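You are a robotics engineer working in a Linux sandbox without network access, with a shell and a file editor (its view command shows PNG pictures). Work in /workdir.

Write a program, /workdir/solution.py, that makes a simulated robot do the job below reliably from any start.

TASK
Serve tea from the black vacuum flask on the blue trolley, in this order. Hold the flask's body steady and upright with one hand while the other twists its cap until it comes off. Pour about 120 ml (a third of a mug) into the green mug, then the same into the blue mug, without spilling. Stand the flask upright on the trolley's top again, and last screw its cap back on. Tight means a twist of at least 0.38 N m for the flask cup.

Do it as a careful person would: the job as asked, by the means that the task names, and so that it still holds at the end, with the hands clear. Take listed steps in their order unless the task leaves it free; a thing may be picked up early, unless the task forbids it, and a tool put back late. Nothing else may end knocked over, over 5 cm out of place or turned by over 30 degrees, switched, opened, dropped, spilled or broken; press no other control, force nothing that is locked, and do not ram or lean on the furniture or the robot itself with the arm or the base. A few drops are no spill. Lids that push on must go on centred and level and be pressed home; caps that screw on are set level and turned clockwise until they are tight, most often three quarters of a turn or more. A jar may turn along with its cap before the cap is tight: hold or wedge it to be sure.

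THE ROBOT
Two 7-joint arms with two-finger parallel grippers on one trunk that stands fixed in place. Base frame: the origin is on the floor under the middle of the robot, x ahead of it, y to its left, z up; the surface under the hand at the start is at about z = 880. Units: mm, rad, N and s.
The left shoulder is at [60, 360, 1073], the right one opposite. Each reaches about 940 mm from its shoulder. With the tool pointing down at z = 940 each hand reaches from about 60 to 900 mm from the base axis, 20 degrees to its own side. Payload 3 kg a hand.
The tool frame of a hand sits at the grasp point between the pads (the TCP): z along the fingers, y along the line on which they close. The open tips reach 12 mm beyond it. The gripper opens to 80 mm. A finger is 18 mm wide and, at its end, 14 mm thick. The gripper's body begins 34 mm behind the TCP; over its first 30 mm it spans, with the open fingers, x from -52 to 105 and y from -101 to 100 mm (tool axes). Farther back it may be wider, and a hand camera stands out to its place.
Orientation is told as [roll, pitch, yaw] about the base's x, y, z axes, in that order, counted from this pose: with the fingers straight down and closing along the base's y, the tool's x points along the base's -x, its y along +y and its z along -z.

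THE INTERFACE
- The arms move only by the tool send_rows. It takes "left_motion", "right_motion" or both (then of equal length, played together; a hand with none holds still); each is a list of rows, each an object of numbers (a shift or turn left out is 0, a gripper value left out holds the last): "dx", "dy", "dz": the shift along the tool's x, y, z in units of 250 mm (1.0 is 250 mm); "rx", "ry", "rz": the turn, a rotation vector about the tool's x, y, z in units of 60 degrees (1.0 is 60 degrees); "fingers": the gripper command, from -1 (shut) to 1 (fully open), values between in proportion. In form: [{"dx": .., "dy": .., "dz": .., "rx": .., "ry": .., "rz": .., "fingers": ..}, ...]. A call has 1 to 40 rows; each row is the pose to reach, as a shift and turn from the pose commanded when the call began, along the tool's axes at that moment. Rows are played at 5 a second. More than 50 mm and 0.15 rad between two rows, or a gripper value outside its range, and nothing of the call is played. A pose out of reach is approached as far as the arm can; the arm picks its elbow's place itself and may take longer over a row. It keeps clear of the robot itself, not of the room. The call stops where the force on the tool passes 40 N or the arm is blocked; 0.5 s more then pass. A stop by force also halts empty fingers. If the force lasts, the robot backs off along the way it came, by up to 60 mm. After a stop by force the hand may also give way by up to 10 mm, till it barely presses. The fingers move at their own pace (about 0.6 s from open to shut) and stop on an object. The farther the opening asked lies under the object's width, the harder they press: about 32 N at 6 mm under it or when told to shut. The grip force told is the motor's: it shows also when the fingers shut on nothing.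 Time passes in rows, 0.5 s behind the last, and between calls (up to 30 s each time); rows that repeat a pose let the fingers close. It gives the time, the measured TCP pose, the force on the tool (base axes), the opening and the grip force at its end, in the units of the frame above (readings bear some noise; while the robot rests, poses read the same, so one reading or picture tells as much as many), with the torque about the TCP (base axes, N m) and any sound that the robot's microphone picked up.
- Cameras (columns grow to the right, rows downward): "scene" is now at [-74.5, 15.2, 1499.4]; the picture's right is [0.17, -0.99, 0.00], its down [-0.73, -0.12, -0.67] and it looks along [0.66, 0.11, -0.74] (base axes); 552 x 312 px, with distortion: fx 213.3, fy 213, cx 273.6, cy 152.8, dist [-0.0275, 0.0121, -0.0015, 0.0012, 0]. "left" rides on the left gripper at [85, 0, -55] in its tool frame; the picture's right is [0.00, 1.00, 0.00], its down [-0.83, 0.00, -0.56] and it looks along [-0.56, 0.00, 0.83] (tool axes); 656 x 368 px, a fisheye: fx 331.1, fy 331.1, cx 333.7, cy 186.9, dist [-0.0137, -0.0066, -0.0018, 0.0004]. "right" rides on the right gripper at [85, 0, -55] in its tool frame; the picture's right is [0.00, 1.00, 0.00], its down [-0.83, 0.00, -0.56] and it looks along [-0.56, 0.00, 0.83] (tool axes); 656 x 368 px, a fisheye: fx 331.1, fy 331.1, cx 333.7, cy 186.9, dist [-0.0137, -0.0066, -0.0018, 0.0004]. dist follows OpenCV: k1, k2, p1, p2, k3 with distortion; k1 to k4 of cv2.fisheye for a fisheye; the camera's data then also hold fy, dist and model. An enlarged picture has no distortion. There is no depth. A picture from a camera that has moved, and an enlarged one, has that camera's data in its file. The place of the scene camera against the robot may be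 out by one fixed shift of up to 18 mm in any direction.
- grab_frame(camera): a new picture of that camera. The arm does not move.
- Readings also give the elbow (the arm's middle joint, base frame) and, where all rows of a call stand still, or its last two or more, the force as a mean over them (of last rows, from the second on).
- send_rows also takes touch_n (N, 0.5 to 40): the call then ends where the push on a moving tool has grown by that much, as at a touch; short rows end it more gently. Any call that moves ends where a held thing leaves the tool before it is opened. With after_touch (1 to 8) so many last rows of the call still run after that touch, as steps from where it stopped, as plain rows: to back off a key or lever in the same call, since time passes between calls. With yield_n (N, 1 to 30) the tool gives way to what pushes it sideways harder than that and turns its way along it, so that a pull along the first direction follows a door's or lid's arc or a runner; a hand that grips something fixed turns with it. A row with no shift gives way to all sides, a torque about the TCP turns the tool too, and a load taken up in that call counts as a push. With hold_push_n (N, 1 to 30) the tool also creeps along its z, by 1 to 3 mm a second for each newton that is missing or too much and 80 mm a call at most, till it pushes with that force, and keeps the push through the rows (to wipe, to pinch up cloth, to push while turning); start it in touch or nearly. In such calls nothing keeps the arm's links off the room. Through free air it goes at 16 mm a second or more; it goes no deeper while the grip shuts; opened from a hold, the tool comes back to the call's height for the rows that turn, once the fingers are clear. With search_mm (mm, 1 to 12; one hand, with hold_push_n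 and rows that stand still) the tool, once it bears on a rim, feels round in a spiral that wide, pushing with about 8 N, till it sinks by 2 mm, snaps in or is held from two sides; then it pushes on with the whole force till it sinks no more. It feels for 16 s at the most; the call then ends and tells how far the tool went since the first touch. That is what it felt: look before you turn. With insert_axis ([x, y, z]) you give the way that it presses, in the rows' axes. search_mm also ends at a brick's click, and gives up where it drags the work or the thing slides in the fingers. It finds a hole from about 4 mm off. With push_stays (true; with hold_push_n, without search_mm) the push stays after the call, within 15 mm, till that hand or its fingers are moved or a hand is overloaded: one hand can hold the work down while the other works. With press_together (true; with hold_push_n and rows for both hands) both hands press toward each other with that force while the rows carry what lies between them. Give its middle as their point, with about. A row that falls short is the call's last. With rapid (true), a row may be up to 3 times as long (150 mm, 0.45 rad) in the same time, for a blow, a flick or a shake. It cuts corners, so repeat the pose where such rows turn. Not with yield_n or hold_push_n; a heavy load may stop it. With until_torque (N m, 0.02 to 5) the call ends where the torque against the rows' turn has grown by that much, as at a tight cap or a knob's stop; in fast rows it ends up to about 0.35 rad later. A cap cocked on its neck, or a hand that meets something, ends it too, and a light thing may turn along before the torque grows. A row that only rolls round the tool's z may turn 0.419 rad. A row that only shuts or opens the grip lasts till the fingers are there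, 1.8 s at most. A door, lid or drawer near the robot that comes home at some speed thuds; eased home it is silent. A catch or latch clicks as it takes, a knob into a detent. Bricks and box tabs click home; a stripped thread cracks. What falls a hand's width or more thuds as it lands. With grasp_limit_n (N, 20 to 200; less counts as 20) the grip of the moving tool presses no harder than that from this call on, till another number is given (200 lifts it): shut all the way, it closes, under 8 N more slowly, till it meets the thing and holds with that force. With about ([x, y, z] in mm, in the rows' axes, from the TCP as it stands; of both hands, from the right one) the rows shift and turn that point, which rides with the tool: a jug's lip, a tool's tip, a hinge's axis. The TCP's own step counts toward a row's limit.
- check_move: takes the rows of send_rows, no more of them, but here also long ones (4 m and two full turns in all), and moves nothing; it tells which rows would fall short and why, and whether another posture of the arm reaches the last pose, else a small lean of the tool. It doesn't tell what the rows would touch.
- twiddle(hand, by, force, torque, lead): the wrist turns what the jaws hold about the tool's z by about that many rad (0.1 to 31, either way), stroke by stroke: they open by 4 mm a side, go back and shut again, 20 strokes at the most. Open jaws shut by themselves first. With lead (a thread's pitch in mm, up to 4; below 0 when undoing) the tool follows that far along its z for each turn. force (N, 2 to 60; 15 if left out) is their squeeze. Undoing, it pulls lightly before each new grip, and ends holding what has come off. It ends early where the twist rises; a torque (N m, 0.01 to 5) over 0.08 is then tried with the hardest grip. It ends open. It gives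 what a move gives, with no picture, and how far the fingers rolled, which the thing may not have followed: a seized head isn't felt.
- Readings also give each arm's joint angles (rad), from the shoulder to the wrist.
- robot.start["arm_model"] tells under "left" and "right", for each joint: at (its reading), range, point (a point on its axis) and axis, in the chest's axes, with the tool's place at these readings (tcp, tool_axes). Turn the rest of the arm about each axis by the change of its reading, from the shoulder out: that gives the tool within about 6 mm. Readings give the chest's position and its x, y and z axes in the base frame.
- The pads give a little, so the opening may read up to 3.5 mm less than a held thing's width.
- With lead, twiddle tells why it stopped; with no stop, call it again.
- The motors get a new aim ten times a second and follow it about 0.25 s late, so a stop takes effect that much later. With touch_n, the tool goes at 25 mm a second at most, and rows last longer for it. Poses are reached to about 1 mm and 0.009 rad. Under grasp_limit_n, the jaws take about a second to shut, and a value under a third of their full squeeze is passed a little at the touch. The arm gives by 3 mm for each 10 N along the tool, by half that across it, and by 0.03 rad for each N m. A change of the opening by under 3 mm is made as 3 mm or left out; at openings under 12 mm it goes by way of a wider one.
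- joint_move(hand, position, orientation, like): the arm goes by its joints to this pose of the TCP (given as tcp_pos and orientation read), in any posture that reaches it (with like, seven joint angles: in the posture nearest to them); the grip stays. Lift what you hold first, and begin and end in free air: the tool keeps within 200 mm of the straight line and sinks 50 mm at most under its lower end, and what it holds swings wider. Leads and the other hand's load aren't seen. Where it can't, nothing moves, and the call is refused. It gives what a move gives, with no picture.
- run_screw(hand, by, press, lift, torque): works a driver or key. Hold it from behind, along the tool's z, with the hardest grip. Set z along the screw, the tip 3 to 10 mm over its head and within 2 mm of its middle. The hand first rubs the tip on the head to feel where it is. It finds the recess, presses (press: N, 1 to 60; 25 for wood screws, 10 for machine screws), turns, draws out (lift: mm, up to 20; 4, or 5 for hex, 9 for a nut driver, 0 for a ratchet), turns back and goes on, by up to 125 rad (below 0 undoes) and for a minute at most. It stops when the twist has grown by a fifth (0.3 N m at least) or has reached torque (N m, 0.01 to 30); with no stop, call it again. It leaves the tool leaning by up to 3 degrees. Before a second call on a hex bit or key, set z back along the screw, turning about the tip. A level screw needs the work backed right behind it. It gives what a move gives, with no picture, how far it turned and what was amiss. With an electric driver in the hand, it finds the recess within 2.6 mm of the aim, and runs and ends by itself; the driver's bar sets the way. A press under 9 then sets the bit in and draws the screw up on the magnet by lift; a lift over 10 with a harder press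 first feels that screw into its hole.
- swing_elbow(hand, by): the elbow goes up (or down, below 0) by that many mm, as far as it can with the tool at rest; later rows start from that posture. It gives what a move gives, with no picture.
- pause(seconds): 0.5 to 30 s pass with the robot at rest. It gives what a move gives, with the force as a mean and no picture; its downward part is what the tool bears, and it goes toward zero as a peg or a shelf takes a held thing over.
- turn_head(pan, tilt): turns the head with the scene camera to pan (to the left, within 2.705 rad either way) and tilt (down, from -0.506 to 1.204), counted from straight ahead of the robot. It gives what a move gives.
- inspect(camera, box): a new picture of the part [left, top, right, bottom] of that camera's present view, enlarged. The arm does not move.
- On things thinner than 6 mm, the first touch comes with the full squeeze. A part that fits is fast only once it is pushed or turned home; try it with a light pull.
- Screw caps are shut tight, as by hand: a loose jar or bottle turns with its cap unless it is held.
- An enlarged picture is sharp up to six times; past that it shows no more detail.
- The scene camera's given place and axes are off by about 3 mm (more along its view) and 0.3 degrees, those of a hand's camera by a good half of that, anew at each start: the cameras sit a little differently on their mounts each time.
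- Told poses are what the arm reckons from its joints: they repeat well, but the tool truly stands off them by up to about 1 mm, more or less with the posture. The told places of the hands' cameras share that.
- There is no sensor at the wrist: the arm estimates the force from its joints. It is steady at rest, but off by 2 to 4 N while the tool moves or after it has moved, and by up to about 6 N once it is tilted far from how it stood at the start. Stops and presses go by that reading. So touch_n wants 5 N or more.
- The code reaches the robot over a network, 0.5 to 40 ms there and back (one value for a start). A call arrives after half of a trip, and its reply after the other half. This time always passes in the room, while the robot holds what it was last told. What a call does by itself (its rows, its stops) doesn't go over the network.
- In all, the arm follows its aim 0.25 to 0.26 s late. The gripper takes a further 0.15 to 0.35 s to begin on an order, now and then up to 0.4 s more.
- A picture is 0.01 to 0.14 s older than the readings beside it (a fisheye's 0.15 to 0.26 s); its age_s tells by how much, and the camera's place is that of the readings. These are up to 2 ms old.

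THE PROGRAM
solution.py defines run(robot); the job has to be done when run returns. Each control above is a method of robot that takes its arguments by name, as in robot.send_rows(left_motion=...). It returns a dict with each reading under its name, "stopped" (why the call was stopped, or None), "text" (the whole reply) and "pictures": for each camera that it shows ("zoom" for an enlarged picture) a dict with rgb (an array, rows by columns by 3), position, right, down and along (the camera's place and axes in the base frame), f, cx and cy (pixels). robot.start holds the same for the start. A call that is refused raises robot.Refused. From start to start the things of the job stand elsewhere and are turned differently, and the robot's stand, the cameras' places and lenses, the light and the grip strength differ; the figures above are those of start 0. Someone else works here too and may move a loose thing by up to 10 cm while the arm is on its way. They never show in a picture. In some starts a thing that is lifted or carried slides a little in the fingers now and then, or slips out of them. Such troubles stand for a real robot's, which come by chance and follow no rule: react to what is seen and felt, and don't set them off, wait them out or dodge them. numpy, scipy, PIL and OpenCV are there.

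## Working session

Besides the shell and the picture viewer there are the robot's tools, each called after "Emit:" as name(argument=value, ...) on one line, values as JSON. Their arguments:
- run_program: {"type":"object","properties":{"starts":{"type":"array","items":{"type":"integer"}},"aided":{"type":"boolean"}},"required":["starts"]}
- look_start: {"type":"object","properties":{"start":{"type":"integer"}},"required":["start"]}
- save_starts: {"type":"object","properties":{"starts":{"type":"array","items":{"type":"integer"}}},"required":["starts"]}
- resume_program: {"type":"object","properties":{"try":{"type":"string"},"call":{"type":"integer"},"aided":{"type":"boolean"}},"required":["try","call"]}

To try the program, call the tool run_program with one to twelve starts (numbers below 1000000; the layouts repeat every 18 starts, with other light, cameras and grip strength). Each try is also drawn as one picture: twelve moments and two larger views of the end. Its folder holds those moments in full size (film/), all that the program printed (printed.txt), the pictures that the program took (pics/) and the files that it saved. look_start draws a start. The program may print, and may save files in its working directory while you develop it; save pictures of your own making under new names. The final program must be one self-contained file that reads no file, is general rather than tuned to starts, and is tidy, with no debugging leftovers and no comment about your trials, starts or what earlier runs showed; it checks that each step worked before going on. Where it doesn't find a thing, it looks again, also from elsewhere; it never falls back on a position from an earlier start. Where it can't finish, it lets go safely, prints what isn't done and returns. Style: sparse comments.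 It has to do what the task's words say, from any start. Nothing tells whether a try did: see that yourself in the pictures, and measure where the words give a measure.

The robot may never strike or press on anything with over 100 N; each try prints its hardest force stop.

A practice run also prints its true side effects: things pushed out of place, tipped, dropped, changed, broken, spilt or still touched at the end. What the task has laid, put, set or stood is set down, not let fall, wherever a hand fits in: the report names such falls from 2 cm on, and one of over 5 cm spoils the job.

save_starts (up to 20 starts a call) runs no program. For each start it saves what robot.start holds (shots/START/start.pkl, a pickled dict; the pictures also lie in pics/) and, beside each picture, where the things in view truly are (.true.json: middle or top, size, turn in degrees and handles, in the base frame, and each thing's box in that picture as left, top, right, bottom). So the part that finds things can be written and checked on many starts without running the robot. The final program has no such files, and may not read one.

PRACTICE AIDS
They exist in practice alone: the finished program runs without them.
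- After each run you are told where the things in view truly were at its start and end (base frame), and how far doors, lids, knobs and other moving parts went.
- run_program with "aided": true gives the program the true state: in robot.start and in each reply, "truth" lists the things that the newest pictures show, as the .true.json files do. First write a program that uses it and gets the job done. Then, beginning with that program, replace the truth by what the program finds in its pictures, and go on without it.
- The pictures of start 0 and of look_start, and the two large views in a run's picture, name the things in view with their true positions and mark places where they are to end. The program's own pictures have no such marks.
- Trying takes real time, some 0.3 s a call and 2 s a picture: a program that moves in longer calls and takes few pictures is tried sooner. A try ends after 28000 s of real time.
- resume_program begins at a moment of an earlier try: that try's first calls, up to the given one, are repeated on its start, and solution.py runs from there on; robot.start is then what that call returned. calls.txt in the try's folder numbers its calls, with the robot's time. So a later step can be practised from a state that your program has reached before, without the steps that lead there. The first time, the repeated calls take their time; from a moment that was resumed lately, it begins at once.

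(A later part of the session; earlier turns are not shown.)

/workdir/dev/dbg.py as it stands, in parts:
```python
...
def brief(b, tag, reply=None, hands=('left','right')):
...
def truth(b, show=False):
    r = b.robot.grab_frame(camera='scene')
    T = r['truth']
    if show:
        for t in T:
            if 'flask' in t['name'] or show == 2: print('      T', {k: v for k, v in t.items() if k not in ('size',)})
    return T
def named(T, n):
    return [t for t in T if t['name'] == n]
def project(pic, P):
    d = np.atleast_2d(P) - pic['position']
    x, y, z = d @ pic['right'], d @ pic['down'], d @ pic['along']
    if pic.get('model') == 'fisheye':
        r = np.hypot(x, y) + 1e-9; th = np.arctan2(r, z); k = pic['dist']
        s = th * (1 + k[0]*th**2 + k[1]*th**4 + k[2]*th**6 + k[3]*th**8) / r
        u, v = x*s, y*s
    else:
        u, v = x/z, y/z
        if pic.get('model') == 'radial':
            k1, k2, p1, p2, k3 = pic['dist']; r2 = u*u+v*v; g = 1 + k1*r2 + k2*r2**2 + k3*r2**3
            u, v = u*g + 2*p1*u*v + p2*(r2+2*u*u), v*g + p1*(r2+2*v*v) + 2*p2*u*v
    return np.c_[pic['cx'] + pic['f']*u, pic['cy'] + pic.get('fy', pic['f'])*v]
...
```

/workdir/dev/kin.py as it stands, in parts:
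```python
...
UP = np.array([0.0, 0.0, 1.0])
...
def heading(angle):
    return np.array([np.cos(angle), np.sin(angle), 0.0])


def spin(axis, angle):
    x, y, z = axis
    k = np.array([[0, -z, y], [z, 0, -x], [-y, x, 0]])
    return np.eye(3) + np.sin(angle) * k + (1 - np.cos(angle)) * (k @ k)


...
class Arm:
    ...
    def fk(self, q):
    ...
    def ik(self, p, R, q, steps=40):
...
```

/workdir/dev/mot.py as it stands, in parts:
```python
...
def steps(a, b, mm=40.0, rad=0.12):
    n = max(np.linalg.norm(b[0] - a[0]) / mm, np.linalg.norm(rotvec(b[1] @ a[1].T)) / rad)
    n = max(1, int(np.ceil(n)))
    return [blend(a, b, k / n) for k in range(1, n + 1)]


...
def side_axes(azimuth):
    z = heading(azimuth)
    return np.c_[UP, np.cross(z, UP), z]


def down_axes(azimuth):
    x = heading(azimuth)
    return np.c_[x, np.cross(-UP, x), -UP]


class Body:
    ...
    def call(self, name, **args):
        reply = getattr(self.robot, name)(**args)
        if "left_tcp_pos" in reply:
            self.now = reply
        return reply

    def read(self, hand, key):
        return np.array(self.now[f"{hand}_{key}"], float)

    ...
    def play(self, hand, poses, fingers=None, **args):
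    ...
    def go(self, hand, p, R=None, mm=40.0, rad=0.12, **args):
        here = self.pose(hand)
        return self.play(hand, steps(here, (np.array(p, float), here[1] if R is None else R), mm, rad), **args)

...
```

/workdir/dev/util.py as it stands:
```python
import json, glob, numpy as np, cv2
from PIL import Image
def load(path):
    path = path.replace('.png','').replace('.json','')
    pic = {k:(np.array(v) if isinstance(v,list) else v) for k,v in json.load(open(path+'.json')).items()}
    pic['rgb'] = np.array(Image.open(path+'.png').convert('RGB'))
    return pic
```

View /workdir/pics/s.png

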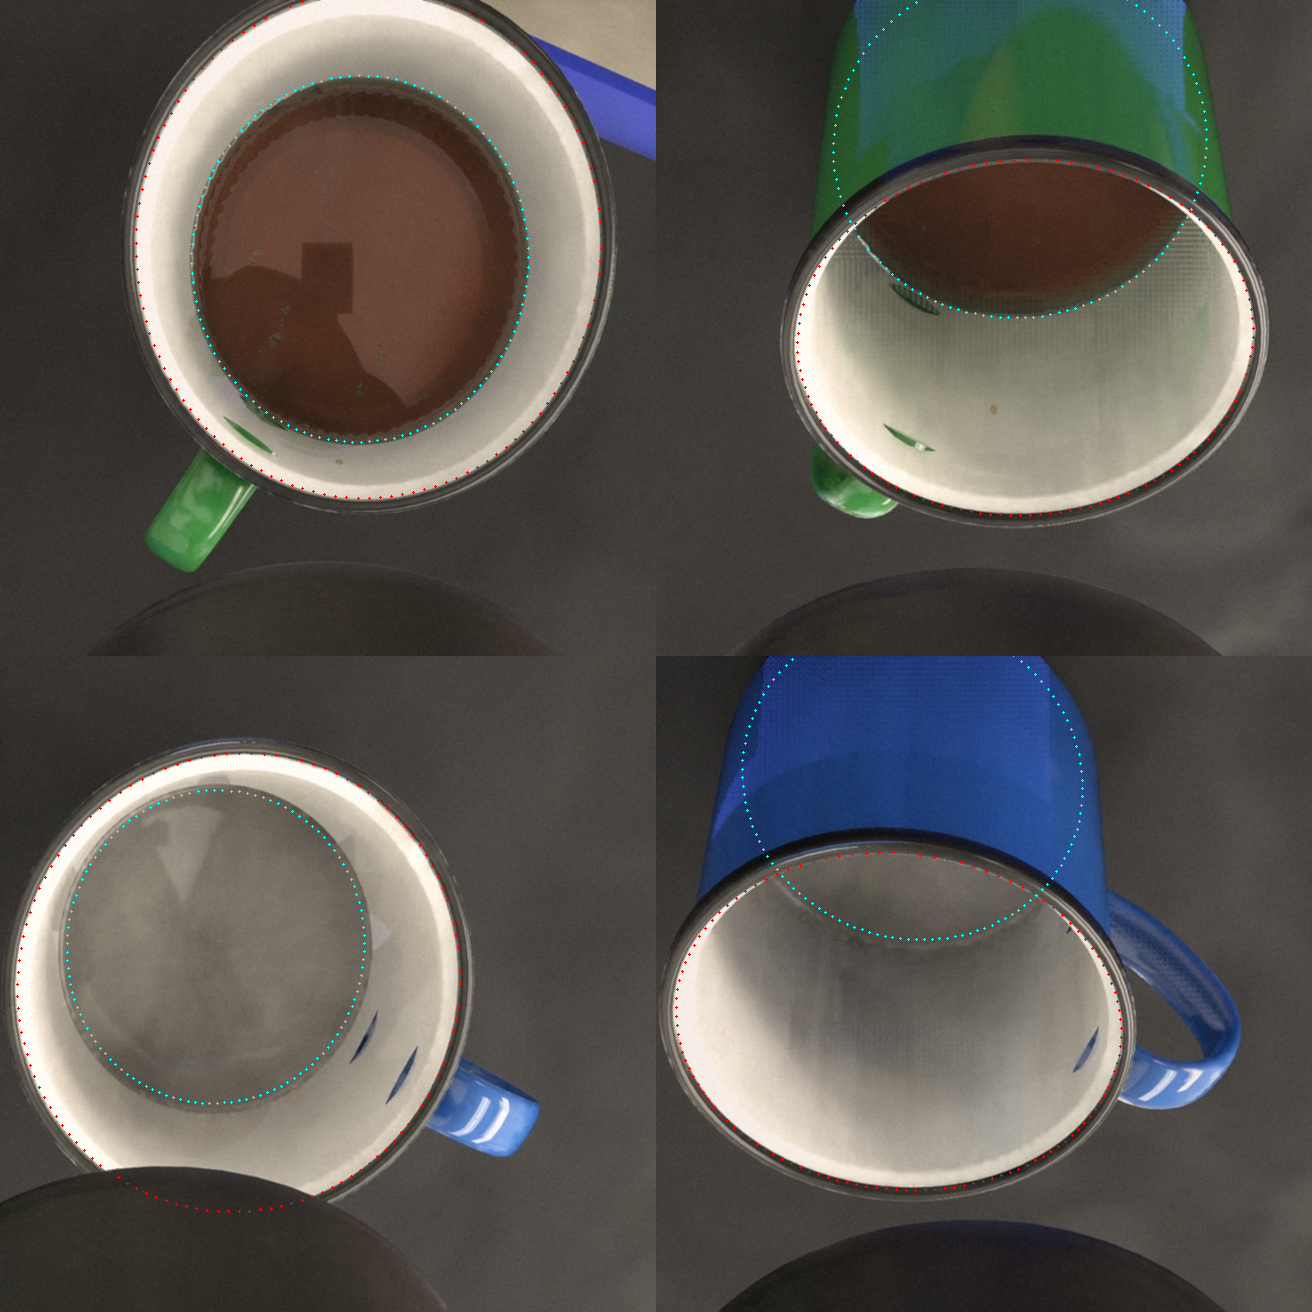

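```bash
cd /workdir/dev; sed -i 's/return np.c_\[UP, np.cross(z, UP), z\]/return np.c_[-UP, np.cross(z, -UP), z]/' mot.py
cat > plan.py <<'EOF'


FLASK_R, FLASK_H, SHOULDER_H, NECK_R = 37.5, 238.0, 185.0, 26.0
CAPPED_H, CAP_H, CAP_R = 250.0, 63.0, 36.0
MUG_R, MUG_H, HANDLE_R, HANDLE_H = 43.0, 80.0, 75.0, 74.0
GRIP_H, GRIP_DEPTH, CAP_DEPTH = 125.0, 5.5, 19.0
CAMERA = np.array([85.0, 0.0, -55.0])
SIDE_POSTURE = np.array([0.15, 0.17, 0.08, 2.49, 1.77, 1.45, -2.67])
FIRST_TILT, LAST_TILT = 50.0, 104.0


def lattice(xs, ys, zs):
    return np.array([[x, y, z] for x in xs for y in ys for z in zs], float)


def rings(radii_heights, n=12):
    a = np.arange(n) * 2 * np.pi / n
    return np.vstack([np.c_[r * np.cos(a), r * np.sin(a), np.full(n, h)] for r, h in radii_heights])


HAND_SKIN = np.vstack([
    lattice((-10, 10), (-54, 54), (12,)), lattice((-10, 10), (-68, 68), (-24,)),
    lattice((-32, 32), (-75, -38, 0, 38, 75), (-34, -66, -100)), lattice((-24, 24), (-101, 101), (-34, -66, -100)),
    lattice((-52,), (-30, 30), (-40, -90)), lattice((65, 105), (-26, 26), (-34, -80)),
    rings([(48, -120), (52, -160), (55, -200), (55, -240), (55, -280)], 8)])
HAND_BALLS = np.array([[0, -65, -65, 50], [0, 0, -70, 55], [0, 65, -65, 50], [82, 0, -58, 38], [0, -45, -8, 28],
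                       [0, 45, -8, 28], [0, 0, -140, 55], [0, 0, -220, 65]], float)
FLASK_SKIN = rings([(FLASK_R, h) for h in np.linspace(0, SHOULDER_H, 7)] + [(NECK_R, h) for h in (205, 222, FLASK_H)], 16)
FLASK_BALLS = np.array([[0, 0, h, 45] for h in (25, 85, 145, 210)], float)


def placed(points, pose):
    return points @ pose[1].T + pose[0]


def arm_balls(arm, q):
    p, R, joints, _ = arm.fk(q)
    links = [joints[3] + s * (joints[5] - joints[3]) for s in np.linspace(0, 1, 6)]
    return np.vstack([np.c_[placed(HAND_BALLS[:, :3], (p, R)), HAND_BALLS[:, 3]], np.c_[links, np.full(6, 75)]])


def ball_gap(a, b):
    return float((np.linalg.norm(a[:, None, :3] - b[None, :, :3], axis=2) - a[:, None, 3] - b[None, :, 3]).min())


def trace(arm, q, poses):
    """Joint angles along the poses, or None where the arm cannot follow them."""
    path = []
    for p, R in poses:
        q = arm.ik(p, R, q, steps=14)
        if q is None:
            return None
        path.append(q)
    return path


class Table:
    def __init__(self, top):
        self.top = top
        self.mugs = {}
        self.low = self.high = None

    def posts(self):
        for centre in self.mugs.values():
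            yield centre, MUG_R, self.top + MUG_H
            yield centre, HANDLE_R, self.top + HANDLE_H

    def gap(self, points):
        """Least distance from the points to a mug, whichever way its handle is turned."""
        return min(np.maximum(np.linalg.norm(points[:, :2] - c, axis=1) - r, points[:, 2] - z).min()
                   for c, r, z in self.posts())

    def rise(self, points, over=12.0, beside=12.0):
        """How far the points have to go up to pass over the top and the mugs."""
        floor = np.full(len(points), self.top)
        for c, r, z in self.posts():
            near = np.linalg.norm(points[:, :2] - c, axis=1) < r + beside
            floor[near] = np.maximum(floor[near], z)
        return float((floor + over - points[:, 2]).max())

    def overhang(self, xy):
        return float(max((self.low - xy).max(), (xy - self.high).max()))


class Hold:
    """The flask's foot and axes in the frame of the tool that holds it."""

    def __init__(self, height=GRIP_H, depth=GRIP_DEPTH):
        self.foot = np.array([height, 0.0, depth])
        self.axes = side_axes(0).T

    def flask(self, tool):
        return placed(self.foot, tool), tool[1] @ self.axes

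    def tool(self, flask):
        R = flask[1] @ self.axes.T
        return flask[0] - R @ self.foot, R

    def skin(self, flask):
        return np.vstack([placed(FLASK_SKIN, flask), placed(HAND_SKIN, self.tool(flask))])

    def balls(self, tool):
        return np.c_[placed(FLASK_BALLS[:, :3], self.flask(tool)), FLASK_BALLS[:, 3]]


def upright(xy, z, azimuth):
    return np.array([xy[0], xy[1], z], float), spin(UP, azimuth)


def carry(table, hold, a, b):
    """Flask poses from a to b, as low as the mugs allow, and the greatest lift."""
    way = [a] + steps(a, b, mm=12, rad=0.05)
    need = np.array([max(0.0, table.rise(hold.skin(f))) for f in way])
    lift = np.array([(need - 8.0 * np.maximum(0, np.abs(np.arange(len(way)) - k) - 1)).max() for k in range(len(way))])
    marks = [a] + [(f[0] + max(0.0, h) * UP, f[1]) for f, h in zip(way, lift)] + [b]
    poses = [f for m, n in zip(marks, marks[1:]) if np.linalg.norm(m[0] - n[0]) > 0.3 or not np.allclose(m[1], n[1])
             for f in steps(m, n, mm=16, rad=0.06)]
    return poses or [b], float(lift.max())


class Pour:
    """Flask poses that keep the lip over a mug at any tilt (degrees) toward the given bearing."""
    SHORT = 10.0

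    def __init__(self, table, hold, mug, bearing, hand_side):
        self.bearing, self.azimuth = bearing, bearing + hand_side
        self.hand_side = hand_side
        self.lip = np.r_[mug, table.top + MUG_H + 18] - self.SHORT * heading(bearing)
        self.tilts = np.linspace(FIRST_TILT, LAST_TILT, 10)
        self.lifts = np.array([max(0.0, table.rise(hold.skin(self.low(t)))) for t in self.tilts])
        foot = self.at(FIRST_TILT)[0]
        self.early = np.linspace(0, FIRST_TILT, 6)
        self.feet = np.array([foot + UP * table.rise(hold.skin((foot, self.axes(t)))) for t in self.early])
        self.feet[-1] = foot

    def axes(self, tilt):
        return spin(np.cross(UP, heading(self.bearing)), np.radians(tilt)) @ spin(UP, self.azimuth)

    def low(self, tilt):
        R = self.axes(tilt)
        return self.lip - R @ (FLASK_H * UP + NECK_R * heading(-self.hand_side)), R

    def at(self, tilt):
        if tilt < FIRST_TILT:
            return np.array([np.interp(tilt, self.early, c) for c in self.feet.T]), self.axes(tilt)
        p, R = self.low(tilt)
        return p + UP * np.interp(tilt, self.tilts, self.lifts), R


def plan_pour(arm, q, table, hold, here, mug):
    options = []
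    for bearing in np.radians(np.arange(-20, 181, 10)):
        for hand_side in np.radians([-60, -45, -30, -15, 0, 15, 30, 45, 60, 75]):
            if not np.radians(40) < bearing + hand_side < np.radians(165):
                continue
            pour = Pour(table, hold, mug, bearing, hand_side)
            start = pour.at(0)
            cost = (pour.lifts[4:8].mean() / 25 + (pour.feet[:, 2].max() - table.top) / 150
                    + max(0.0, table.overhang(start[0][:2]) + 30) / 100 + 0.15 * abs(abs(hand_side) - 0.7))
            options.append((cost, len(options), pour))
    best = None
    for cost, _, pour in sorted(options):
        if best and cost > best[0]:
            break
        way, lift = carry(table, hold, here, pour.at(0))
        tilt = [pour.at(t) for t in np.linspace(8, LAST_TILT, 13)]
        path = trace(arm, q, [hold.tool(f) for f in way[::-4][::-1] + tilt])
        if path is None:
            continue
        margin = min(arm.margin(j) for j in path[-14:])
        cost += lift / 200 + 6 * max(0.0, 0.45 - margin) + 3 * max(0.0, 0.2 - min(arm.margin(j) for j in path))
        if best is None or cost < best[0]:
            best = cost, pour, way, path, margin, lift
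    return best


def plan_grasp(arm, table, xy, standoff):
    best = None
    for azimuth in np.radians(np.arange(40, 151, 5)):
        R = side_axes(azimuth)
        grip = np.r_[xy, table.top + GRIP_H]
        poses = [(grip - d * R[:, 2], R) for d in np.linspace(standoff, GRIP_DEPTH, 6)]
        q = arm.ik(*poses[0], SIDE_POSTURE)
        path = None if q is None else trace(arm, q, poses)
        if path is None:
            continue
        gap = min(table.gap(placed(HAND_SKIN, p)) for p in poses)
        score = min(gap, 25) / 12 + 3 * min(0.45, min(arm.margin(j) for j in path)) - 0.4 * abs(azimuth - np.radians(90))
        if best is None or score > best[0]:
            best = score, azimuth, gap, q
    return best


def view_pose(target, bearing, slope, distance, off_axis=np.radians(15)):
    """Tool pose whose camera sees the target beside what the fingers hold."""
    h = heading(bearing)
    R = spin(np.cross(UP, h), slope + off_axis - np.pi / 2) @ down_axes(bearing + np.pi)
    return target - distance * (h * np.cos(slope) - UP * np.sin(slope)) - R @ CAMERA, R


def plan_view(arm, q, here, target, pour, obstacles):
    best = None
    for bearing in np.radians(np.arange(-150, 51, 10)):
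        aside = abs((bearing - pour.bearing) % (2 * np.pi) - np.pi)
        if aside > np.radians(105):
            continue
        for distance in (360.0, 420.0, 480.0):
            pose = view_pose(target, bearing, np.radians(58), distance)
            path = trace(arm, q, steps(here, pose, mm=70, rad=0.3))
            if path is None:
                continue
            balls = np.vstack([arm_balls(arm, path[-1]), np.r_[placed(np.array([0, 0, 15.0]), pose), 48]])
            gap = ball_gap(balls, obstacles)
            score = (min(gap, 70) / 25 + 4 * min(0.4, min(arm.margin(j) for j in path))
                     - 0.6 * abs(aside - np.radians(40)) - distance / 400)
            if best is None or score > best[0]:
                best = score, pose, bearing, gap, distance
    return best
EOF
cat > t4.py <<'EOF'
import pickle, json, time, sys
for f in ('kin','mot','plan'): exec(open(f+'.py').read())
np.set_printoptions(precision=2, suppress=True, linewidth=200)
for i in range(18):
    s=pickle.load(open(f'../shots/{i}/start.pkl','rb')); T=json.load(open(f'../shots/{i}/pics/000_scene.true.json'))['things']
    A=Arm(s,'right'); L=Arm(s,'left'); t0=time.time()
    tb=Table(883.); ms=[t for t in T if t['name']=='enamel mug']
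    for n,m in zip(('green','blue'),ms): tb.mugs[n]=np.array(m['centre'][:2])-14.5*heading(np.radians(m['yaw']))[:2]
    c=np.array([t for t in T if 'trolley' in t['name']][0]['top'][:2]); tb.low=c-[270,210]; tb.high=c+[270,210]
    f=np.array(T[0]['centre'][:2])
    g=plan_grasp(A,tb,f,170); print(i,'flask',f,'psi %.0f gap %.0f'%(np.degrees(g[1]),g[2]),g[3])
    hold=Hold(); here=upright(f,883,g[1]); q=A.ik(*hold.tool(here),g[3])
    for n in tb.mugs:
        b=plan_pour(A,q,tb,hold,here,tb.mugs[n])
        if b is None: print('   NONE',n,tb.mugs[n]); continue
        cost,P,way,path,margin,lift=b
        obs=np.vstack([np.vstack([arm_balls(A,j),hold.balls(A.fk(j)[:2])]) for j in path[-14::2]])
        v=plan_view(L,L.q0,(L.tcp,L.tool),np.r_[tb.mugs[n],935],P,obs)
        print('   ',n,tb.mugs[n].round(),'cost %.2f al %.0f phi %.0f margin %.2f lift %.0f foot %.0f over %.0f'%(cost,np.degrees(P.bearing),np.degrees(P.hand_side),margin,lift,P.feet[:,2].max()-883,tb.overhang(P.feet[0,:2])),P.lifts[2:9:2].round(),'view',None if v is None else (np.degrees(v[2]).round(),round(v[3]),v[4],v[1][0].round()))
        here=P.at(0); q=path[-14]
    print('    time %.1f'%(time.time()-t0))
EOF
python3 t4.py | sed 's/np.float64//g; s/array//g'
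```

```text
0 flask [475. -66.] psi 90 gap 144 [-0.08  0.12 -0.14  2.5   1.39  1.69 -2.63]
    green [496. 157.] cost 0.60 al 70 phi 45 margin 0.68 lift 12 foot 41 over -45 [38. 14.  3.  0.] view ((-70.0), 97, 360.0, ([ 464.,  245., 1213.]))
    blue [721.  83.] cost 0.54 al 30 phi 45 margin 0.63 lift 0 foot 41 over -159 [38. 14.  3.  0.] view ((-100.0), 94, 360.0, ([ 737.,  175., 1213.]))
    time 1.5
1 flask [463. -77.] psi 90 gap 133 [-0.1   0.1  -0.16  2.53  1.35  1.71 -2.65]
    green [394. 137.] cost 0.60 al 90 phi 45 margin 0.82 lift 12 foot 41 over -64 [38. 14.  3.  0.] view ((-50.0), 97, 360.0, ([ 334.,  209., 1213.]))
    blue [604. 136.] cost 0.54 al 40 phi 45 margin 0.46 lift 0 foot 41 over -114 [38. 14.  3.  0.] view ((-100.0), 97, 360.0, ([ 620.,  228., 1213.]))
    time 1.5
2 flask [377. -89.] psi 100 gap 13 [-0.12  0.06 -0.18  2.57  1.15  1.8  -2.69]
    green [534.   0.] cost 0.98 al 150 phi -30 margin 0.68 lift 88 foot 40 over -105 [37. 13.  3.  0.] view ((-70.0), 97, 360.0, ([ 502.,   88., 1213.]))
    blue [ 509. -180.] cost 0.88 al 150 phi -30 margin 0.60 lift 0 foot 40 over 4 [37. 13.  3.  0.] view ((-80.0), 72, 360.0, ([ 493.,  -88., 1213.]))
    time 1.6
3 flask [ 480. -142.] psi 90 gap 201 [-0.18  0.19 -0.23  2.41  1.25  1.81 -2.64]
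    green [408. 140.] cost 0.60 al 100 phi 45 margin 1.11 lift 12 foot 41 over -65 [38. 14.  3.  0.] view ((-40.0), 97, 360.0, ([ 337.,  200., 1213.]))
    blue [760.  78.] cost 0.54 al 20 phi 45 margin 0.51 lift 0 foot 41 over -184 [38. 14.  3.  0.] view ((-90.0), 86, 360.0, ([ 760.,  171., 1213.]))
    time 1.6
4 flask [ 350. -212.] psi 120 gap 206 [-0.21  0.37 -0.22  2.12  0.78  2.13 -2.75]
    green [370. 106.] cost 0.60 al 80 phi 45 margin 0.48 lift 12 foot 41 over -53 [38. 14.  3.  0.] view ((-60.0), 97, 360.0, ([ 323.,  186., 1213.]))
    blue [692. -41.] cost 0.54 al 40 phi 45 margin 0.62 lift 0 foot 41 over -55 [38. 14.  3.  0.] view ((-100.0), 97, 360.0, ([ 708.,   51., 1213.]))
    time 1.5
5 flask [ 396. -183.] psi 105 gap 206 [-0.22  0.26 -0.25  2.29  0.96  2.   -2.7 ]
    green [499. 113.] cost 0.60 al 70 phi 45 margin 0.66 lift 12 foot 41 over -48 [38. 14.  3.  0.] view ((-70.0), 97, 360.0, ([ 467.,  201., 1213.]))
    blue [757. -26.] cost 0.54 al 20 phi 45 margin 0.55 lift 0 foot 41 over -133 [38. 14.  3.  0.] view ((-80.0), 78, 360.0, ([ 741.,   66., 1213.]))
    time 1.3
6 flask [ 451. -213.] psi 90 gap 59 [-0.28  0.21 -0.31  2.37  1.09  1.92 -2.68]
    green [501. -66.] cost 0.96 al 50 phi 60 margin 0.44 lift 12 foot 40 over -4 [37. 13.  3.  0.] view ((-90.0), 97, 360.0, ([ 501.,   28., 1213.]))
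    blue [ 663. -177.] cost 1.14 al 10 phi 75 margin 0.40 lift 0 foot 57 over -17 [58. 13.  3.  0.] view ((-90.0), 72, 360.0, ([ 663.,  -83., 1213.]))
    time 1.2
7 flask [623. -39.] psi 90 gap 41 [-0.04  0.43 -0.07  2.04  1.5   1.66 -2.47]
    green [477.  31.] cost 0.60 al 70 phi 45 margin 0.58 lift 12 foot 41 over -65 [38. 14.  3.  0.] view ((-70.0), 97, 360.0, ([ 445.,  119., 1213.]))
    blue [712. 142.] cost 0.54 al 100 phi -45 margin 0.55 lift 0 foot 41 over -122 [38. 14.  3.  0.] view ((-110.0), 100, 360.0, ([ 744.,  230., 1213.]))
    time 1.9
8 flask [ 435. -159.] psi 95 gap 66 [-0.21  0.18 -0.25  2.41  1.12  1.88 -2.67]
    green [520. -11.] cost 0.60 al 60 phi 45 margin 0.51 lift 12 foot 41 over -38 [38. 14.  3.  0.] view ((-80.0), 97, 360.0, ([ 504.,   81., 1213.]))
    blue [412. 138.] cost 0.63 al 80 phi 30 margin 0.45 lift 0 foot 40 over -46 [50. 22.  3.  0.] view ((-60.0), 97, 360.0, ([ 365.,  219., 1213.]))
    time 1.5
9 flask [432. -56.] psi 95 gap 119 [-0.07  0.09 -0.13  2.54  1.32  1.72 -2.65]
    green [676. 118.] cost 0.60 al 30 phi 45 margin 0.56 lift 12 foot 41 over -115 [38. 14.  3.  0.] view ((-110.0), 97, 360.0, ([ 708.,  206., 1213.]))
    blue [ 733. -106.] cost 0.57 al 20 phi 60 margin 0.58 lift 0 foot 40 over -52 [37. 13.  3.  0.] view ((-80.0), 82, 360.0, ([ 717.,  -15., 1213.]))
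    time 1.3
10 flask [ 538. -221.] psi 90 gap 111 [-0.26  0.39 -0.27  2.11  1.21  1.94 -2.58]
    green [541.  76.] cost 0.60 al 60 phi 45 margin 0.56 lift 12 foot 41 over -106 [38. 14.  3.  0.] view ((-80.0), 97, 360.0, ([ 524.,  168., 1213.]))
    blue [685. -53.] cost 0.54 al 40 phi 45 margin 0.60 lift 0 foot 41 over -92 [38. 14.  3.  0.] view ((-100.0), 97, 360.0, ([ 701.,   39., 1213.]))
    time 1.3
11 flask [ 337. -176.] psi 125 gap 132 [-0.15  0.35 -0.16  2.13  0.79  2.11 -2.73]
    green [439.  58.] cost 0.60 al 70 phi 45 margin 0.46 lift 12 foot 41 over -38 [38. 14.  3.  0.] view ((-70.0), 97, 360.0, ([ 407.,  146., 1213.]))
    blue [568. 160.] cost 0.54 al 120 phi -45 margin 0.52 lift 0 foot 41 over -159 [45. 14.  3.  0.] view ((-100.0), 97, 360.0, ([ 584.,  252., 1213.]))
    time 2.0
12 flask [ 501. -172.] psi 90 gap 165 [-0.21  0.26 -0.25  2.3   1.22  1.86 -2.62]
    green [549.  75.] cost 0.60 al 60 phi 45 margin 0.59 lift 12 foot 41 over -65 [38. 14.  3.  0.] view ((-80.0), 97, 360.0, ([ 533.,  167., 1213.]))
    blue [888. 101.] cost 0.54 al 90 phi -45 margin 0.48 lift 0 foot 41 over -32 [38. 14.  3.  0.] view ((-40.0), 87, 420.0, ([ 792.,  181., 1263.]))
    time 1.8
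13 flask [ 556. -123.] psi 90 gap 200 [-0.14  0.33 -0.18  2.2   1.35  1.79 -2.56]
    green [369. 124.] cost 0.60 al 90 phi 45 margin 0.72 lift 12 foot 41 over -39 [38. 14.  3.  0.] view ((-50.0), 97, 360.0, ([ 309.,  196., 1213.]))
    blue [733. 208.] cost 0.54 al 30 phi 45 margin 0.59 lift 0 foot 41 over -137 [38. 14.  3.  0.] view ((-100.0), 94, 360.0, ([ 749.,  300., 1213.]))
    time 1.6
14 flask [ 504. -115.] psi 90 gap 58 [-0.14  0.21 -0.19  2.37  1.32  1.77 -2.61]
    green [505.  90.] cost 0.60 al 60 phi 45 margin 0.45 lift 12 foot 41 over -70 [38. 14.  3.  0.] view ((-80.0), 97, 360.0, ([ 489.,  182., 1213.]))
    blue [692. -54.] cost 0.54 al 40 phi 45 margin 0.62 lift 0 foot 41 over -92 [38. 14.  3.  0.] view ((-100.0), 97, 360.0, ([ 708.,   38., 1213.]))
    time 1.2
15 flask [ 467. -102.] psi 90 gap 41 [-0.13  0.12 -0.18  2.5   1.31  1.75 -2.64]
    green [523.  19.] cost 0.60 al 60 phi 45 margin 0.50 lift 12 foot 41 over -39 [38. 14.  3.  0.] view ((-80.0), 97, 360.0, ([ 507.,  111., 1213.]))
    blue [682. -48.] cost 0.54 al 40 phi 45 margin 0.59 lift 0 foot 41 over -48 [38. 14.  3.  0.] view ((-100.0), 97, 360.0, ([ 699.,   44., 1213.]))
    time 1.2
16 flask [ 538. -232.] psi 90 gap 186 [-0.27  0.4  -0.28  2.09  1.2   1.96 -2.58]
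    green [319. -24.] cost 0.60 al 90 phi 45 margin 0.51 lift 12 foot 41 over -39 [38. 14.  3.  0.] view ((-50.0), 97, 360.0, ([ 258.,   48., 1213.]))
    blue [706.  96.] cost 0.54 al 30 phi 45 margin 0.61 lift 0 foot 41 over -149 [38. 14.  3.  0.] view ((-110.0), 97, 360.0, ([ 738.,  184., 1213.]))
    time 1.7
17 flask [481. -98.] psi 90 gap 87 [-0.12  0.15 -0.18  2.46  1.33  1.74 -2.63]
    green [473.  64.] cost 0.60 al 70 phi 45 margin 0.57 lift 12 foot 41 over -47 [38. 14.  3.  0.] view ((-70.0), 97, 360.0, ([ 441.,  152., 1213.]))
    blue [797. 182.] cost 0.54 al 100 phi -45 margin 0.62 lift 0 foot 41 over -37 [38. 14.  3.  0.] view ((-50.0), 85, 360.0, ([ 737.,  254., 1213.]))
    time 1.8
```

```bash
cd /workdir/dev; cat > see.py <<'EOF'


RIM_R, RIM_DROP, BORE_R, FLOOR_DEPTH = 41.0, 1.5, 38.5, 72.8
ML_PER_MM = np.pi * BORE_R ** 2 / 1000


def project(pic, points):
    d = np.asarray(points, float) - pic["position"]
    x, y, z = d @ pic["right"], d @ pic["down"], d @ pic["along"]
    if pic.get("model") == "fisheye":
        r = np.hypot(x, y) + 1e-9
        th = np.arctan2(r, z)
        s = th * np.polyval([*pic["dist"][::-1], 1], th * th) / r
        u, v = x * s, y * s
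    else:
        u, v = x / np.maximum(z, 1e-3), y / np.maximum(z, 1e-3)
        if pic.get("model") == "radial":
            k1, k2, p1, p2, k3 = pic["dist"]
            r2 = u * u + v * v
            g = np.polyval([k3, k2, k1, 1], r2)
            u, v = u * g + 2 * p1 * u * v + p2 * (r2 + 2 * u * u), v * g + p1 * (r2 + 2 * v * v) + 2 * p2 * u * v
    return np.stack([pic["cx"] + pic["f"] * u, pic["cy"] + pic.get("fy", pic["f"]) * v], -1)


def rays(pic, pixels):
    px = np.asarray(pixels, float).reshape(-1, 1, 2)
    K = np.array([[pic["f"], 0, pic["cx"]], [0, pic.get("fy", pic["f"]), pic["cy"]], [0, 0, 1]])
    if pic.get("model") == "fisheye":
        n = cv2.fisheye.undistortPoints(px, K, np.asarray(pic["dist"], float))
    else:
        n = cv2.undistortPoints(px, K, np.asarray(pic.get("dist", np.zeros(5)), float))
    d = pic["along"] + n[:, 0, :1] * pic["right"] + n[:, 0, 1:] * pic["down"]
    return d / np.linalg.norm(d, axis=1, keepdims=True)


def on_level(pic, directions, z):
    return pic["position"] + directions * ((z - pic["position"][2]) / directions[:, 2:])


def inside(pic, px, border=2):
    h, w = pic["rgb"].shape[:2]
    return (px[..., 0] > border) & (px[..., 0] < w - 1 - border) & (px[..., 1] > border) & (px[..., 1] < h - 1 - border)


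def sample(image, px):
    flat = np.asarray(px, np.float32).reshape(-1, 2)
    planes = image.reshape(*image.shape[:2], -1)
    values = [map_coordinates(planes[..., k], flat.T[::-1], order=1, mode="nearest") for k in range(planes.shape[2])]
    return np.stack(values, -1).reshape(*np.shape(px)[:-1], *image.shape[2:])


def log_colours(pic, blur=1.0):
    return np.log(cv2.GaussianBlur(pic["rgb"].astype(np.float32), (0, 0), blur) + 8)


def circle(centre, radius, angles):
    radius, angles = np.broadcast_arrays(radius, angles)
    return np.asarray(centre, float) + np.stack([radius * np.cos(angles), radius * np.sin(angles), 0 * angles], -1)


def fit_rim(pic, guess, spans=(7.0, 2.5), free_height=True):
    """Middle of a mug's rim, from the edge between its white inside and its dark lip; and the share of it seen."""
    grey = cv2.GaussianBlur(pic["rgb"].astype(np.float32).mean(2), (0, 0), 1.0)
    angles = np.linspace(0, 2 * np.pi, 90, endpoint=False)
    centre = np.array(guess, float)
    for span in spans:
        px = project(pic, circle(centre, RIM_R + np.arange(-span, span, 0.1), angles[:, None]))
        fall = -np.gradient(sample(grey, px), axis=1) * inside(pic, px)
        k = fall.argmax(1)
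        strong = fall.max(1) > 0.25 * np.percentile(fall.max(1), 75)
        if strong.sum() < 20:
            return centre, 0.0
        d = rays(pic, px[np.arange(len(k)), k][strong])

        def misfit(c):
            return np.linalg.norm(on_level(pic, d, c[2] if free_height else guess[2])[:, :2] - c[:2], axis=1) - RIM_R
        fit = least_squares(misfit, centre, loss="cauchy", f_scale=span / 8)
        centre = fit.x
    return centre, float((np.abs(fit.fun) < 0.8).sum() / len(angles))


def tea_in(pic, rim):
    """Millilitres in a mug, from the height at which the tea meets its far wall."""
    look = rim - pic["position"]
    angles = np.arctan2(look[1], look[0]) + np.linspace(-0.75, 0.75, 41)
    depths = np.arange(8, 88, 0.25)
    wall = circle(rim, BORE_R, angles)[None] - depths[:, None, None] * UP
    profile = np.median(sample(log_colours(pic), project(pic, wall)), axis=1)
    brown = profile[:, 0] - profile[:, 2]
    brown -= np.median(brown[:80])
    if np.median(brown[-30:]) < 0.3:
        return 0.0
    fall = -gaussian_filter1d(profile[:, 2], 2, order=1)
    first = int(np.argmax(brown > 0.5 * np.median(brown[-30:])))
    lo = max(0, first - 32)
    edge = depths[lo + int(np.argmax(fall[lo:first + 8]))]
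    return max(1.0, float(FLOOR_DEPTH - edge) * ML_PER_MM)
EOF
sed -i '1,2c import time\n\nimport cv2\nimport numpy as np\nfrom scipy.ndimage import gaussian_filter1d, map_coordinates\nfrom scipy.optimize import least_squares\nfrom scipy.spatial.transform import Rotation' kin.py
python3 - <<'EOF'
s=open('dbg.py').read(); s=s[:s.index('def project(')]; open('dbg.py','w').write(s)
EOF
cat > t5.py <<'EOF'
from util import *
for f in ('kin','mot','plan','see'): exec(open(f+'.py').read())
np.set_printoptions(precision=2, suppress=True, linewidth=200)
for f in [f'../runs/005_start0/pics/{n}_zoom' for n in ('097',134,137,139,141,144)]+[f'../runs/006_start0/pics/{n}_zoom' for n in (157,161,165,170)]:
    p=load(f); c,sh=fit_rim(p,[497,158,961.5]); print(f[-14:],c,sh,tea_in(p,c))
EOF
python3 t5.py
cat > e6.py <<'EOF'


def true_things(b):
    T = truth(b)
    return T

def run(robot):
    b = Body(robot)
    arms = {h: Arm(robot.start, h) for h in ('left', 'right')}
    q = lambda h: b.read(h, 'joint angles')
    def zoom(cam, P, half):
        pic = b.call('grab_frame', camera=cam)['pictures'][cam]
        c = project(pic, P); r = half*pic['f']/np.linalg.norm(P-pic['position'])
        H, W = pic['rgb'].shape[:2]
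        box = [int(max(0,c[0]-r)), int(max(0,c[1]-r)), int(min(W,c[0]+r)), int(min(H,c[1]+r))]
        return box, b.call('inspect', camera=cam, box=box)
    def inhand(tag, r=None):
        T = (r or b.now).get('truth') or []
        out = []
        for n, h in (('vacuum flask', 'right'), ('flask cup', 'left')):
            for t in named(T, n):
                p, R = b.pose(h); out.append(f"{n} in {h}: {R.T @ (np.array(t['centre']) - p)} tilt {t['tilt']} at {t['centre']}")
        print(f"<{tag}> t={b.now['t']}", ' ; '.join(out), 'open', b.now['left_opening'], b.now['right_opening'])
    def mugs(T):
        ms = named(T, 'enamel mug')
        if len(ms) == 2:
            for n, m in zip(('green', 'blue'), ms):
                new = np.array(m['centre'][:2]) - 14.5*heading(np.radians(m['yaw']))[:2]
                if n in tb.mugs and np.linalg.norm(new - tb.mugs[n]) > 3: print('MOVED', n, tb.mugs[n], new, b.now['t'])
                tb.mugs[n] = new
    tb = Table(883.)
    T = robot.start['truth']; mugs(T)
    c = np.array(named(T, 'hoist trolley top')[0]['top'][:2]); tb.low = c-[270,210]; tb.high = c+[270,210]
    f = np.array(named(T, 'vacuum flask')[0]['centre'][:2])
    b.call('turn_head', pan=0.0, tilt=0.72)
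    zoom('scene', np.r_[c, 960], 340)
    survey = view_pose(np.r_[c, 920], np.radians(-90), np.radians(62), 540, np.radians(27))
    b.go('left', *survey)
    mugs(b.call('grab_frame', camera='left')['truth'])
    p, R = b.pose('right')
    b.go('right', [p[0], min(p[1], -330), 1330])
    for attempt in range(3):
        _, psi, gap, q0 = plan_grasp(arms['right'], tb, f, 170)
        R = side_axes(psi); z = R[:, 2]; g = np.r_[f, tb.top + GRIP_H]
        high = g - 170*z + 200*UP
        r = b.call('joint_move', hand='right', position=list(high), orientation=[0, -np.pi/2, psi], like=list(arms['right'].ik(high, R, q0)))
        brief(b, 'high', r, ['right'])
        moved = False
        for d in (170, 110, 60):
            r = b.go('right', g - d*z, R, mm=25)
            b.call('pause', seconds=0.5)
            T = b.call('grab_frame', camera='right')['truth']
            T = T if named(T, 'vacuum flask') else truth(b)
            new = np.array(named(T, 'vacuum flask')[0]['centre'][:2])
            if np.linalg.norm(new - f) > 3:
                print('MOVED flask', f, new, d, b.now['t']); f = new; moved = True
                b.go('right', g - 170*z, R); b.go('right', high, R)
                break
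        if not moved: break
    b.go('right', g - GRIP_DEPTH*z, R, mm=8)
    b.call('grab_frame', camera='right')
    brief(b, 'grip', b.grip('right', -1), ['right'])
    b.call('grab_frame', camera='right')
    inhand('gripped')
    axis = b.pose('right')[0] + GRIP_DEPTH*z
    cap = np.r_[axis[:2], tb.top + CAPPED_H - CAP_DEPTH]
    L0 = down_axes(np.radians(20))
    b.go('left', cap + 110*UP, L0)
    b.call('grab_frame', camera='left')
    b.go('left', cap + 45*UP, L0)
    b.go('left', cap, L0, mm=8)
    for k in range(4):
        b.grip('left', -1)
        r = b.call('send_rows', left_motion=[{'rz': -0.05*i} for i in range(1, 5)] + [{'rz': -0.2-0.3*i, 'dz': -0.2*i/250} for i in range(1, 13)])
        brief(b, 'stroke', r, ['left'])
        p, Rl = b.pose('left')
        b.go('left', p + 4*UP, mm=2)
        if b.pose('left')[0][2] - p[2] > 2: break
        b.call('send_rows', left_motion=[{'dz': 4/250}])
        b.grip('left', 1)
        b.call('send_rows', left_motion=[{'rz': 3.8*i/10} for i in range(1, 11)])
    off = p, Rl
    b.go('left', p + 70*UP, Rl, mm=10)
    b.call('grab_frame', camera='left')
    inhand('off', truth(b) and b.now)
    park = view_pose(np.r_[c, 920], np.radians(-90), np.radians(66), 520, np.radians(12))
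    b.go('left', np.r_[p[:2], park[0][2]]); b.go('left', *park)
    hold = Hold()
    home = b.pose('right')
    last = FIRST_TILT
    for name in ('green', 'blue'):
        mugs(b.call('grab_frame', camera='left')['truth']); mugs(truth(b)); inhand('before ' + name)
        cost, P, way, path, margin, lift = plan_pour(arms['right'], q('right'), tb, hold, hold.flask(b.pose('right')), tb.mugs[name])
        print('plan', name, cost, np.degrees([P.bearing, P.hand_side]), margin, lift, path[-14], path[-1])
        r = b.play('right', [hold.tool(x) for x in way])
        brief(b, 'carried', r, ['right']); mugs(truth(b)); inhand('carried')
        obs = np.vstack([np.vstack([arm_balls(arms['right'], j), hold.balls(arms['right'].fk(j)[:2])]) for j in path[-14::2]])
        _, vp, bearing, gap, dist = plan_view(arms['left'], q('left'), b.pose('left'), np.r_[tb.mugs[name], 935], P, obs)
        r = b.play('right', [hold.tool(P.at(t)) for t in np.arange(4, FIRST_TILT + 0.1, 2.875)])
        r = b.go('left', *vp); brief(b, 'view', r)
        b.call('pause', seconds=0.5)
        box, r = zoom('left', np.r_[tb.mugs[name], 950], 70)
        mugs(truth(b)); inhand('tilted')
        rim, share = fit_rim(r['pictures']['zoom'], np.r_[tb.mugs[name], 961.5]); print('rim', rim, share, tb.mugs[name])
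        tilt = FIRST_TILT
        if last - 8 > tilt:
            b.play('right', [hold.tool(P.at(t)) for t in np.linspace(tilt, last - 8, 16)]); tilt = last - 8
        log = [(b.now['t'], 0.0)]
        while tilt < LAST_TILT:
            r = b.call('inspect', camera='left', box=box)
            v = tea_in(r['pictures']['zoom'], rim); t = b.now['t']
            rate = (v - log[-1][1]) / max(0.3, t - log[-1][0]); log.append((t, v))
            print(f'   t {t} tilt {tilt:.1f} v {v:.1f} rate {rate:.1f} true tilt', [x['tilt'] for x in named(r['truth'], 'vacuum flask')], 'hand tilt %.2f' % np.degrees(np.arccos(-b.pose('right')[1][2, 0])))
            if v + 0.7*rate > 120: break
            want = np.clip((120 - v)/4, 6, 16)
            step = 2.0 if v == 0 else np.clip((want - rate)/10 + want*0.7/19, 0, 1.2)
            tilt += step
            b.play('right', [hold.tool(P.at(tilt))])
        last = tilt
        brief(b, 'back', b.play('right', [hold.tool(P.at(t)) for t in np.arange(tilt - 4, tilt - 13, -4)]), ['right'])
        b.call('pause', seconds=1)
        r = b.call('inspect', camera='left', box=box); print('FINAL', name, tea_in(r['pictures']['zoom'], rim))
        truth(b); inhand('poured')
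        b.play('right', [hold.tool(P.at(t)) for t in np.linspace(tilt - 12, FIRST_TILT, 10)])
        b.go('left', *park)
        b.play('right', [hold.tool(P.at(t)) for t in np.linspace(FIRST_TILT, 0, 16)])
    mugs(truth(b)); inhand('upright')
    target = hold.flask(home)
    way, lift = carry(tb, hold, hold.flask(b.pose('right')), (target[0] + 12*UP, target[1]))
    brief(b, 'home', b.play('right', [hold.tool(x) for x in way]), ['right'])
    truth(b); inhand('home'); b.call('grab_frame', camera='right')
    brief(b, 'down', b.go('right', home[0] - 6*UP, home[1], mm=3, touch_n=7), ['right'])
    truth(b); inhand('down')
    brief(b, 'open', b.grip('right', 1), ['right'])
    truth(b); inhand('open'); b.call('grab_frame', camera='right')
    b.go('right', *home, mm=3)
    brief(b, 'regrip', b.grip('right', -1), ['right'])
    truth(b, True); inhand('regrip'); b.call('grab_frame', camera='right')
    b.go('left', np.r_[off[0][:2], park[0][2]], L0)
    b.go('left', off[0] + 150*UP - 40*L0[:, 0], L0)
    b.call('grab_frame', camera='left')
    b.go('left', off[0] + 70*UP, L0, mm=20)
    b.call('grab_frame', camera='left'); truth(b, True); inhand('over')
EOF
cat kin.py mot.py plan.py see.py dbg.py e6.py > ../solution.py
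```

```text
/pics/097_zoom [494.31 157.08 961.39] 1.0 0.0
/pics/134_zoom [494.2  156.66 961.37] 1.0 0.0
/pics/137_zoom [494.2  156.72 961.33] 0.9888888888888889 0.0
/pics/139_zoom [494.14 156.7  961.4 ] 0.9888888888888889 11.874395562497838
/pics/141_zoom [494.15 156.74 961.41] 0.9555555555555556 47.96324482106974
/pics/144_zoom [493.74 157.11 961.51] 1.0 67.75390409189949
/pics/157_zoom [494.14 156.64 961.22] 1.0 67.75390409189949
/pics/161_zoom [494.07 156.73 960.87] 0.8888888888888888 65.42559123650776
/pics/165_zoom [494.78 156.73 960.96] 0.9444444444444444 67.75390409189949
/pics/170_zoom [494.98 156.21 961.1 ] 1.0 67.75390409189949
```

Emit:
run_program(starts=[0], aided=true)

```text
start 0: the program ran to its end; ended at 148 s after 172 calls; force stops 0; side effects: hoist flask is still touched; hoist flask/cap is still touched; picture: runs/008_start0/film.png
truly, at the start (base frame, mm): vacuum flask middle [475.0, -66.0, 1002.0], turned -3.0 degrees; enamel mug middle [492.0, 143.0, 923.0], turned -106.0 degrees; enamel mug middle [735.0, 83.0, 923.0], turned 1.0 degrees; hoist trolley top top [650.0, -20.0, 883.0], turned 90.0 degrees; flask cup middle [475.0, -66.0, 1102.0], turned -3.0 degrees
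truly, at the end (base frame, mm): vacuum flask middle [476.0, -50.0, 1002.0], turned -4.0 degrees; enamel mug middle [492.0, 143.0, 923.0], turned -106.0 degrees; enamel mug middle [735.0, 83.0, 923.0], turned 1.0 degrees; hoist trolley top top [650.0, -20.0, 883.0], turned 90.0 degrees; flask cup middle [475.0, -66.0, 1176.0], turned -135.0 degrees

<home> t=136.8 vacuum flask in right: [ 6.13 -1.11  5.56] tilt 8 at [476.0, -66.0, 1013.0] ; flask cup in left: [-0.39 -0.41 11.34] tilt 12 at [654.0, 100.0, 1337.0] open 70.6 72.5
[down] t=138.4 stopped in row 5 (right hand): the force on the tool changed by as much as was asked; the commanded pose now lies on the row's line, as far along as the tool got
    text: right joints allow a turn about the tool's z of: [4.538, -0.873] | stopped in row 5 (right hand): the force on the tool changed by as much as was asked; the commanded pose now lies on the row's line, as far along as the tool got
    right [ 475.3  -71.3 1010.9] x [ 0.  0. -1.] z [-0.  1.  0.] F [-1.4, 3.2, -0.3] T [-0.19, -0.31, 0.11] open 72.5 31.6 q [ 0.07  0.12  0.15  2.5   1.75  1.46 -2.63]
<down> t=138.4 vacuum flask in right: [ 5.92 -0.71  5.28] tilt 7 at [476.0, -66.0, 1005.0] ; flask cup in left: [-0.3  -0.41 11.32] tilt 12 at [654.0, 100.0, 1337.0] open 70.6 72.5
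[open] t=139.7 
    text: right joints allow a turn about the tool's z of: [4.538, -0.873]
    right [ 475.3  -71.3 1011. ] x [ 0.  0. -1.] z [-0.  1.  0.] F [-1.77, 3.13, 2.81] T [-0.25, -0.31, 0.1] open 80.1 0.0 q [ 0.07  0.12  0.15  2.5   1.75  1.46 -2.63]
<open> t=139.7 vacuum flask in right: [ 9.08 -1.76 21.26] tilt 0 at [477.0, -50.0, 1002.0] ; flask cup in left: [-0.27 -0.41 11.42] tilt 12 at [654.0, 100.0, 1337.0] open 70.6 80.1
[regrip] t=142.6 
    text: right joints allow a turn about the tool's z of: [4.712, -0.873]
    right [ 475.9  -71.6 1007.6] x [ 0. -0. -1.] z [ 0.  1. -0.] F [-0.16, 3.11, 3.3] T [-0.05, -0.17, 0.07] open 68.3 31.6 q [ 0.07  0.12  0.15  2.5   1.75  1.45 -2.63]
      T {'name': 'vacuum flask', 'centre': [477.0, -50.0, 1002.0], 'yaw': -4.0, 'tilt': 0, 'foot_top_z': [883.0, 1121.0]}
      T {'name': 'flask cup', 'centre': [654.0, 100.0, 1337.0], 'yaw': -65.0, 'tilt': 12, 'foot_top_z': [1296.0, 1378.0]}
<regrip> t=142.6 vacuum flask in right: [ 5.58 -1.02 21.61] tilt 0 at [477.0, -50.0, 1002.0] ; flask cup in left: [-0.39 -0.41 11.34] tilt 12 at [654.0, 100.0, 1337.0] open 70.6 68.3
      T {'name': 'vacuum flask', 'centre': [476.0, -50.0, 1002.0], 'yaw': -4.0, 'tilt': 0, 'foot_top_z': [883.0, 1121.0]}
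      T {'name': 'flask cup', 'centre': [475.0, -66.0, 1176.0], 'yaw': -135.0, 'tilt': 0, 'foot_top_z': [1144.0, 1207.0]}
<over> t=148.4 vacuum flask in right: [ 5.6 -0.3 21.6] tilt 0 at [476.0, -50.0, 1002.0] ; flask cup in left: [ 0.12  0.   10.9 ] tilt 0 at [475.0, -66.0, 1176.0] open 70.6 68.3
```

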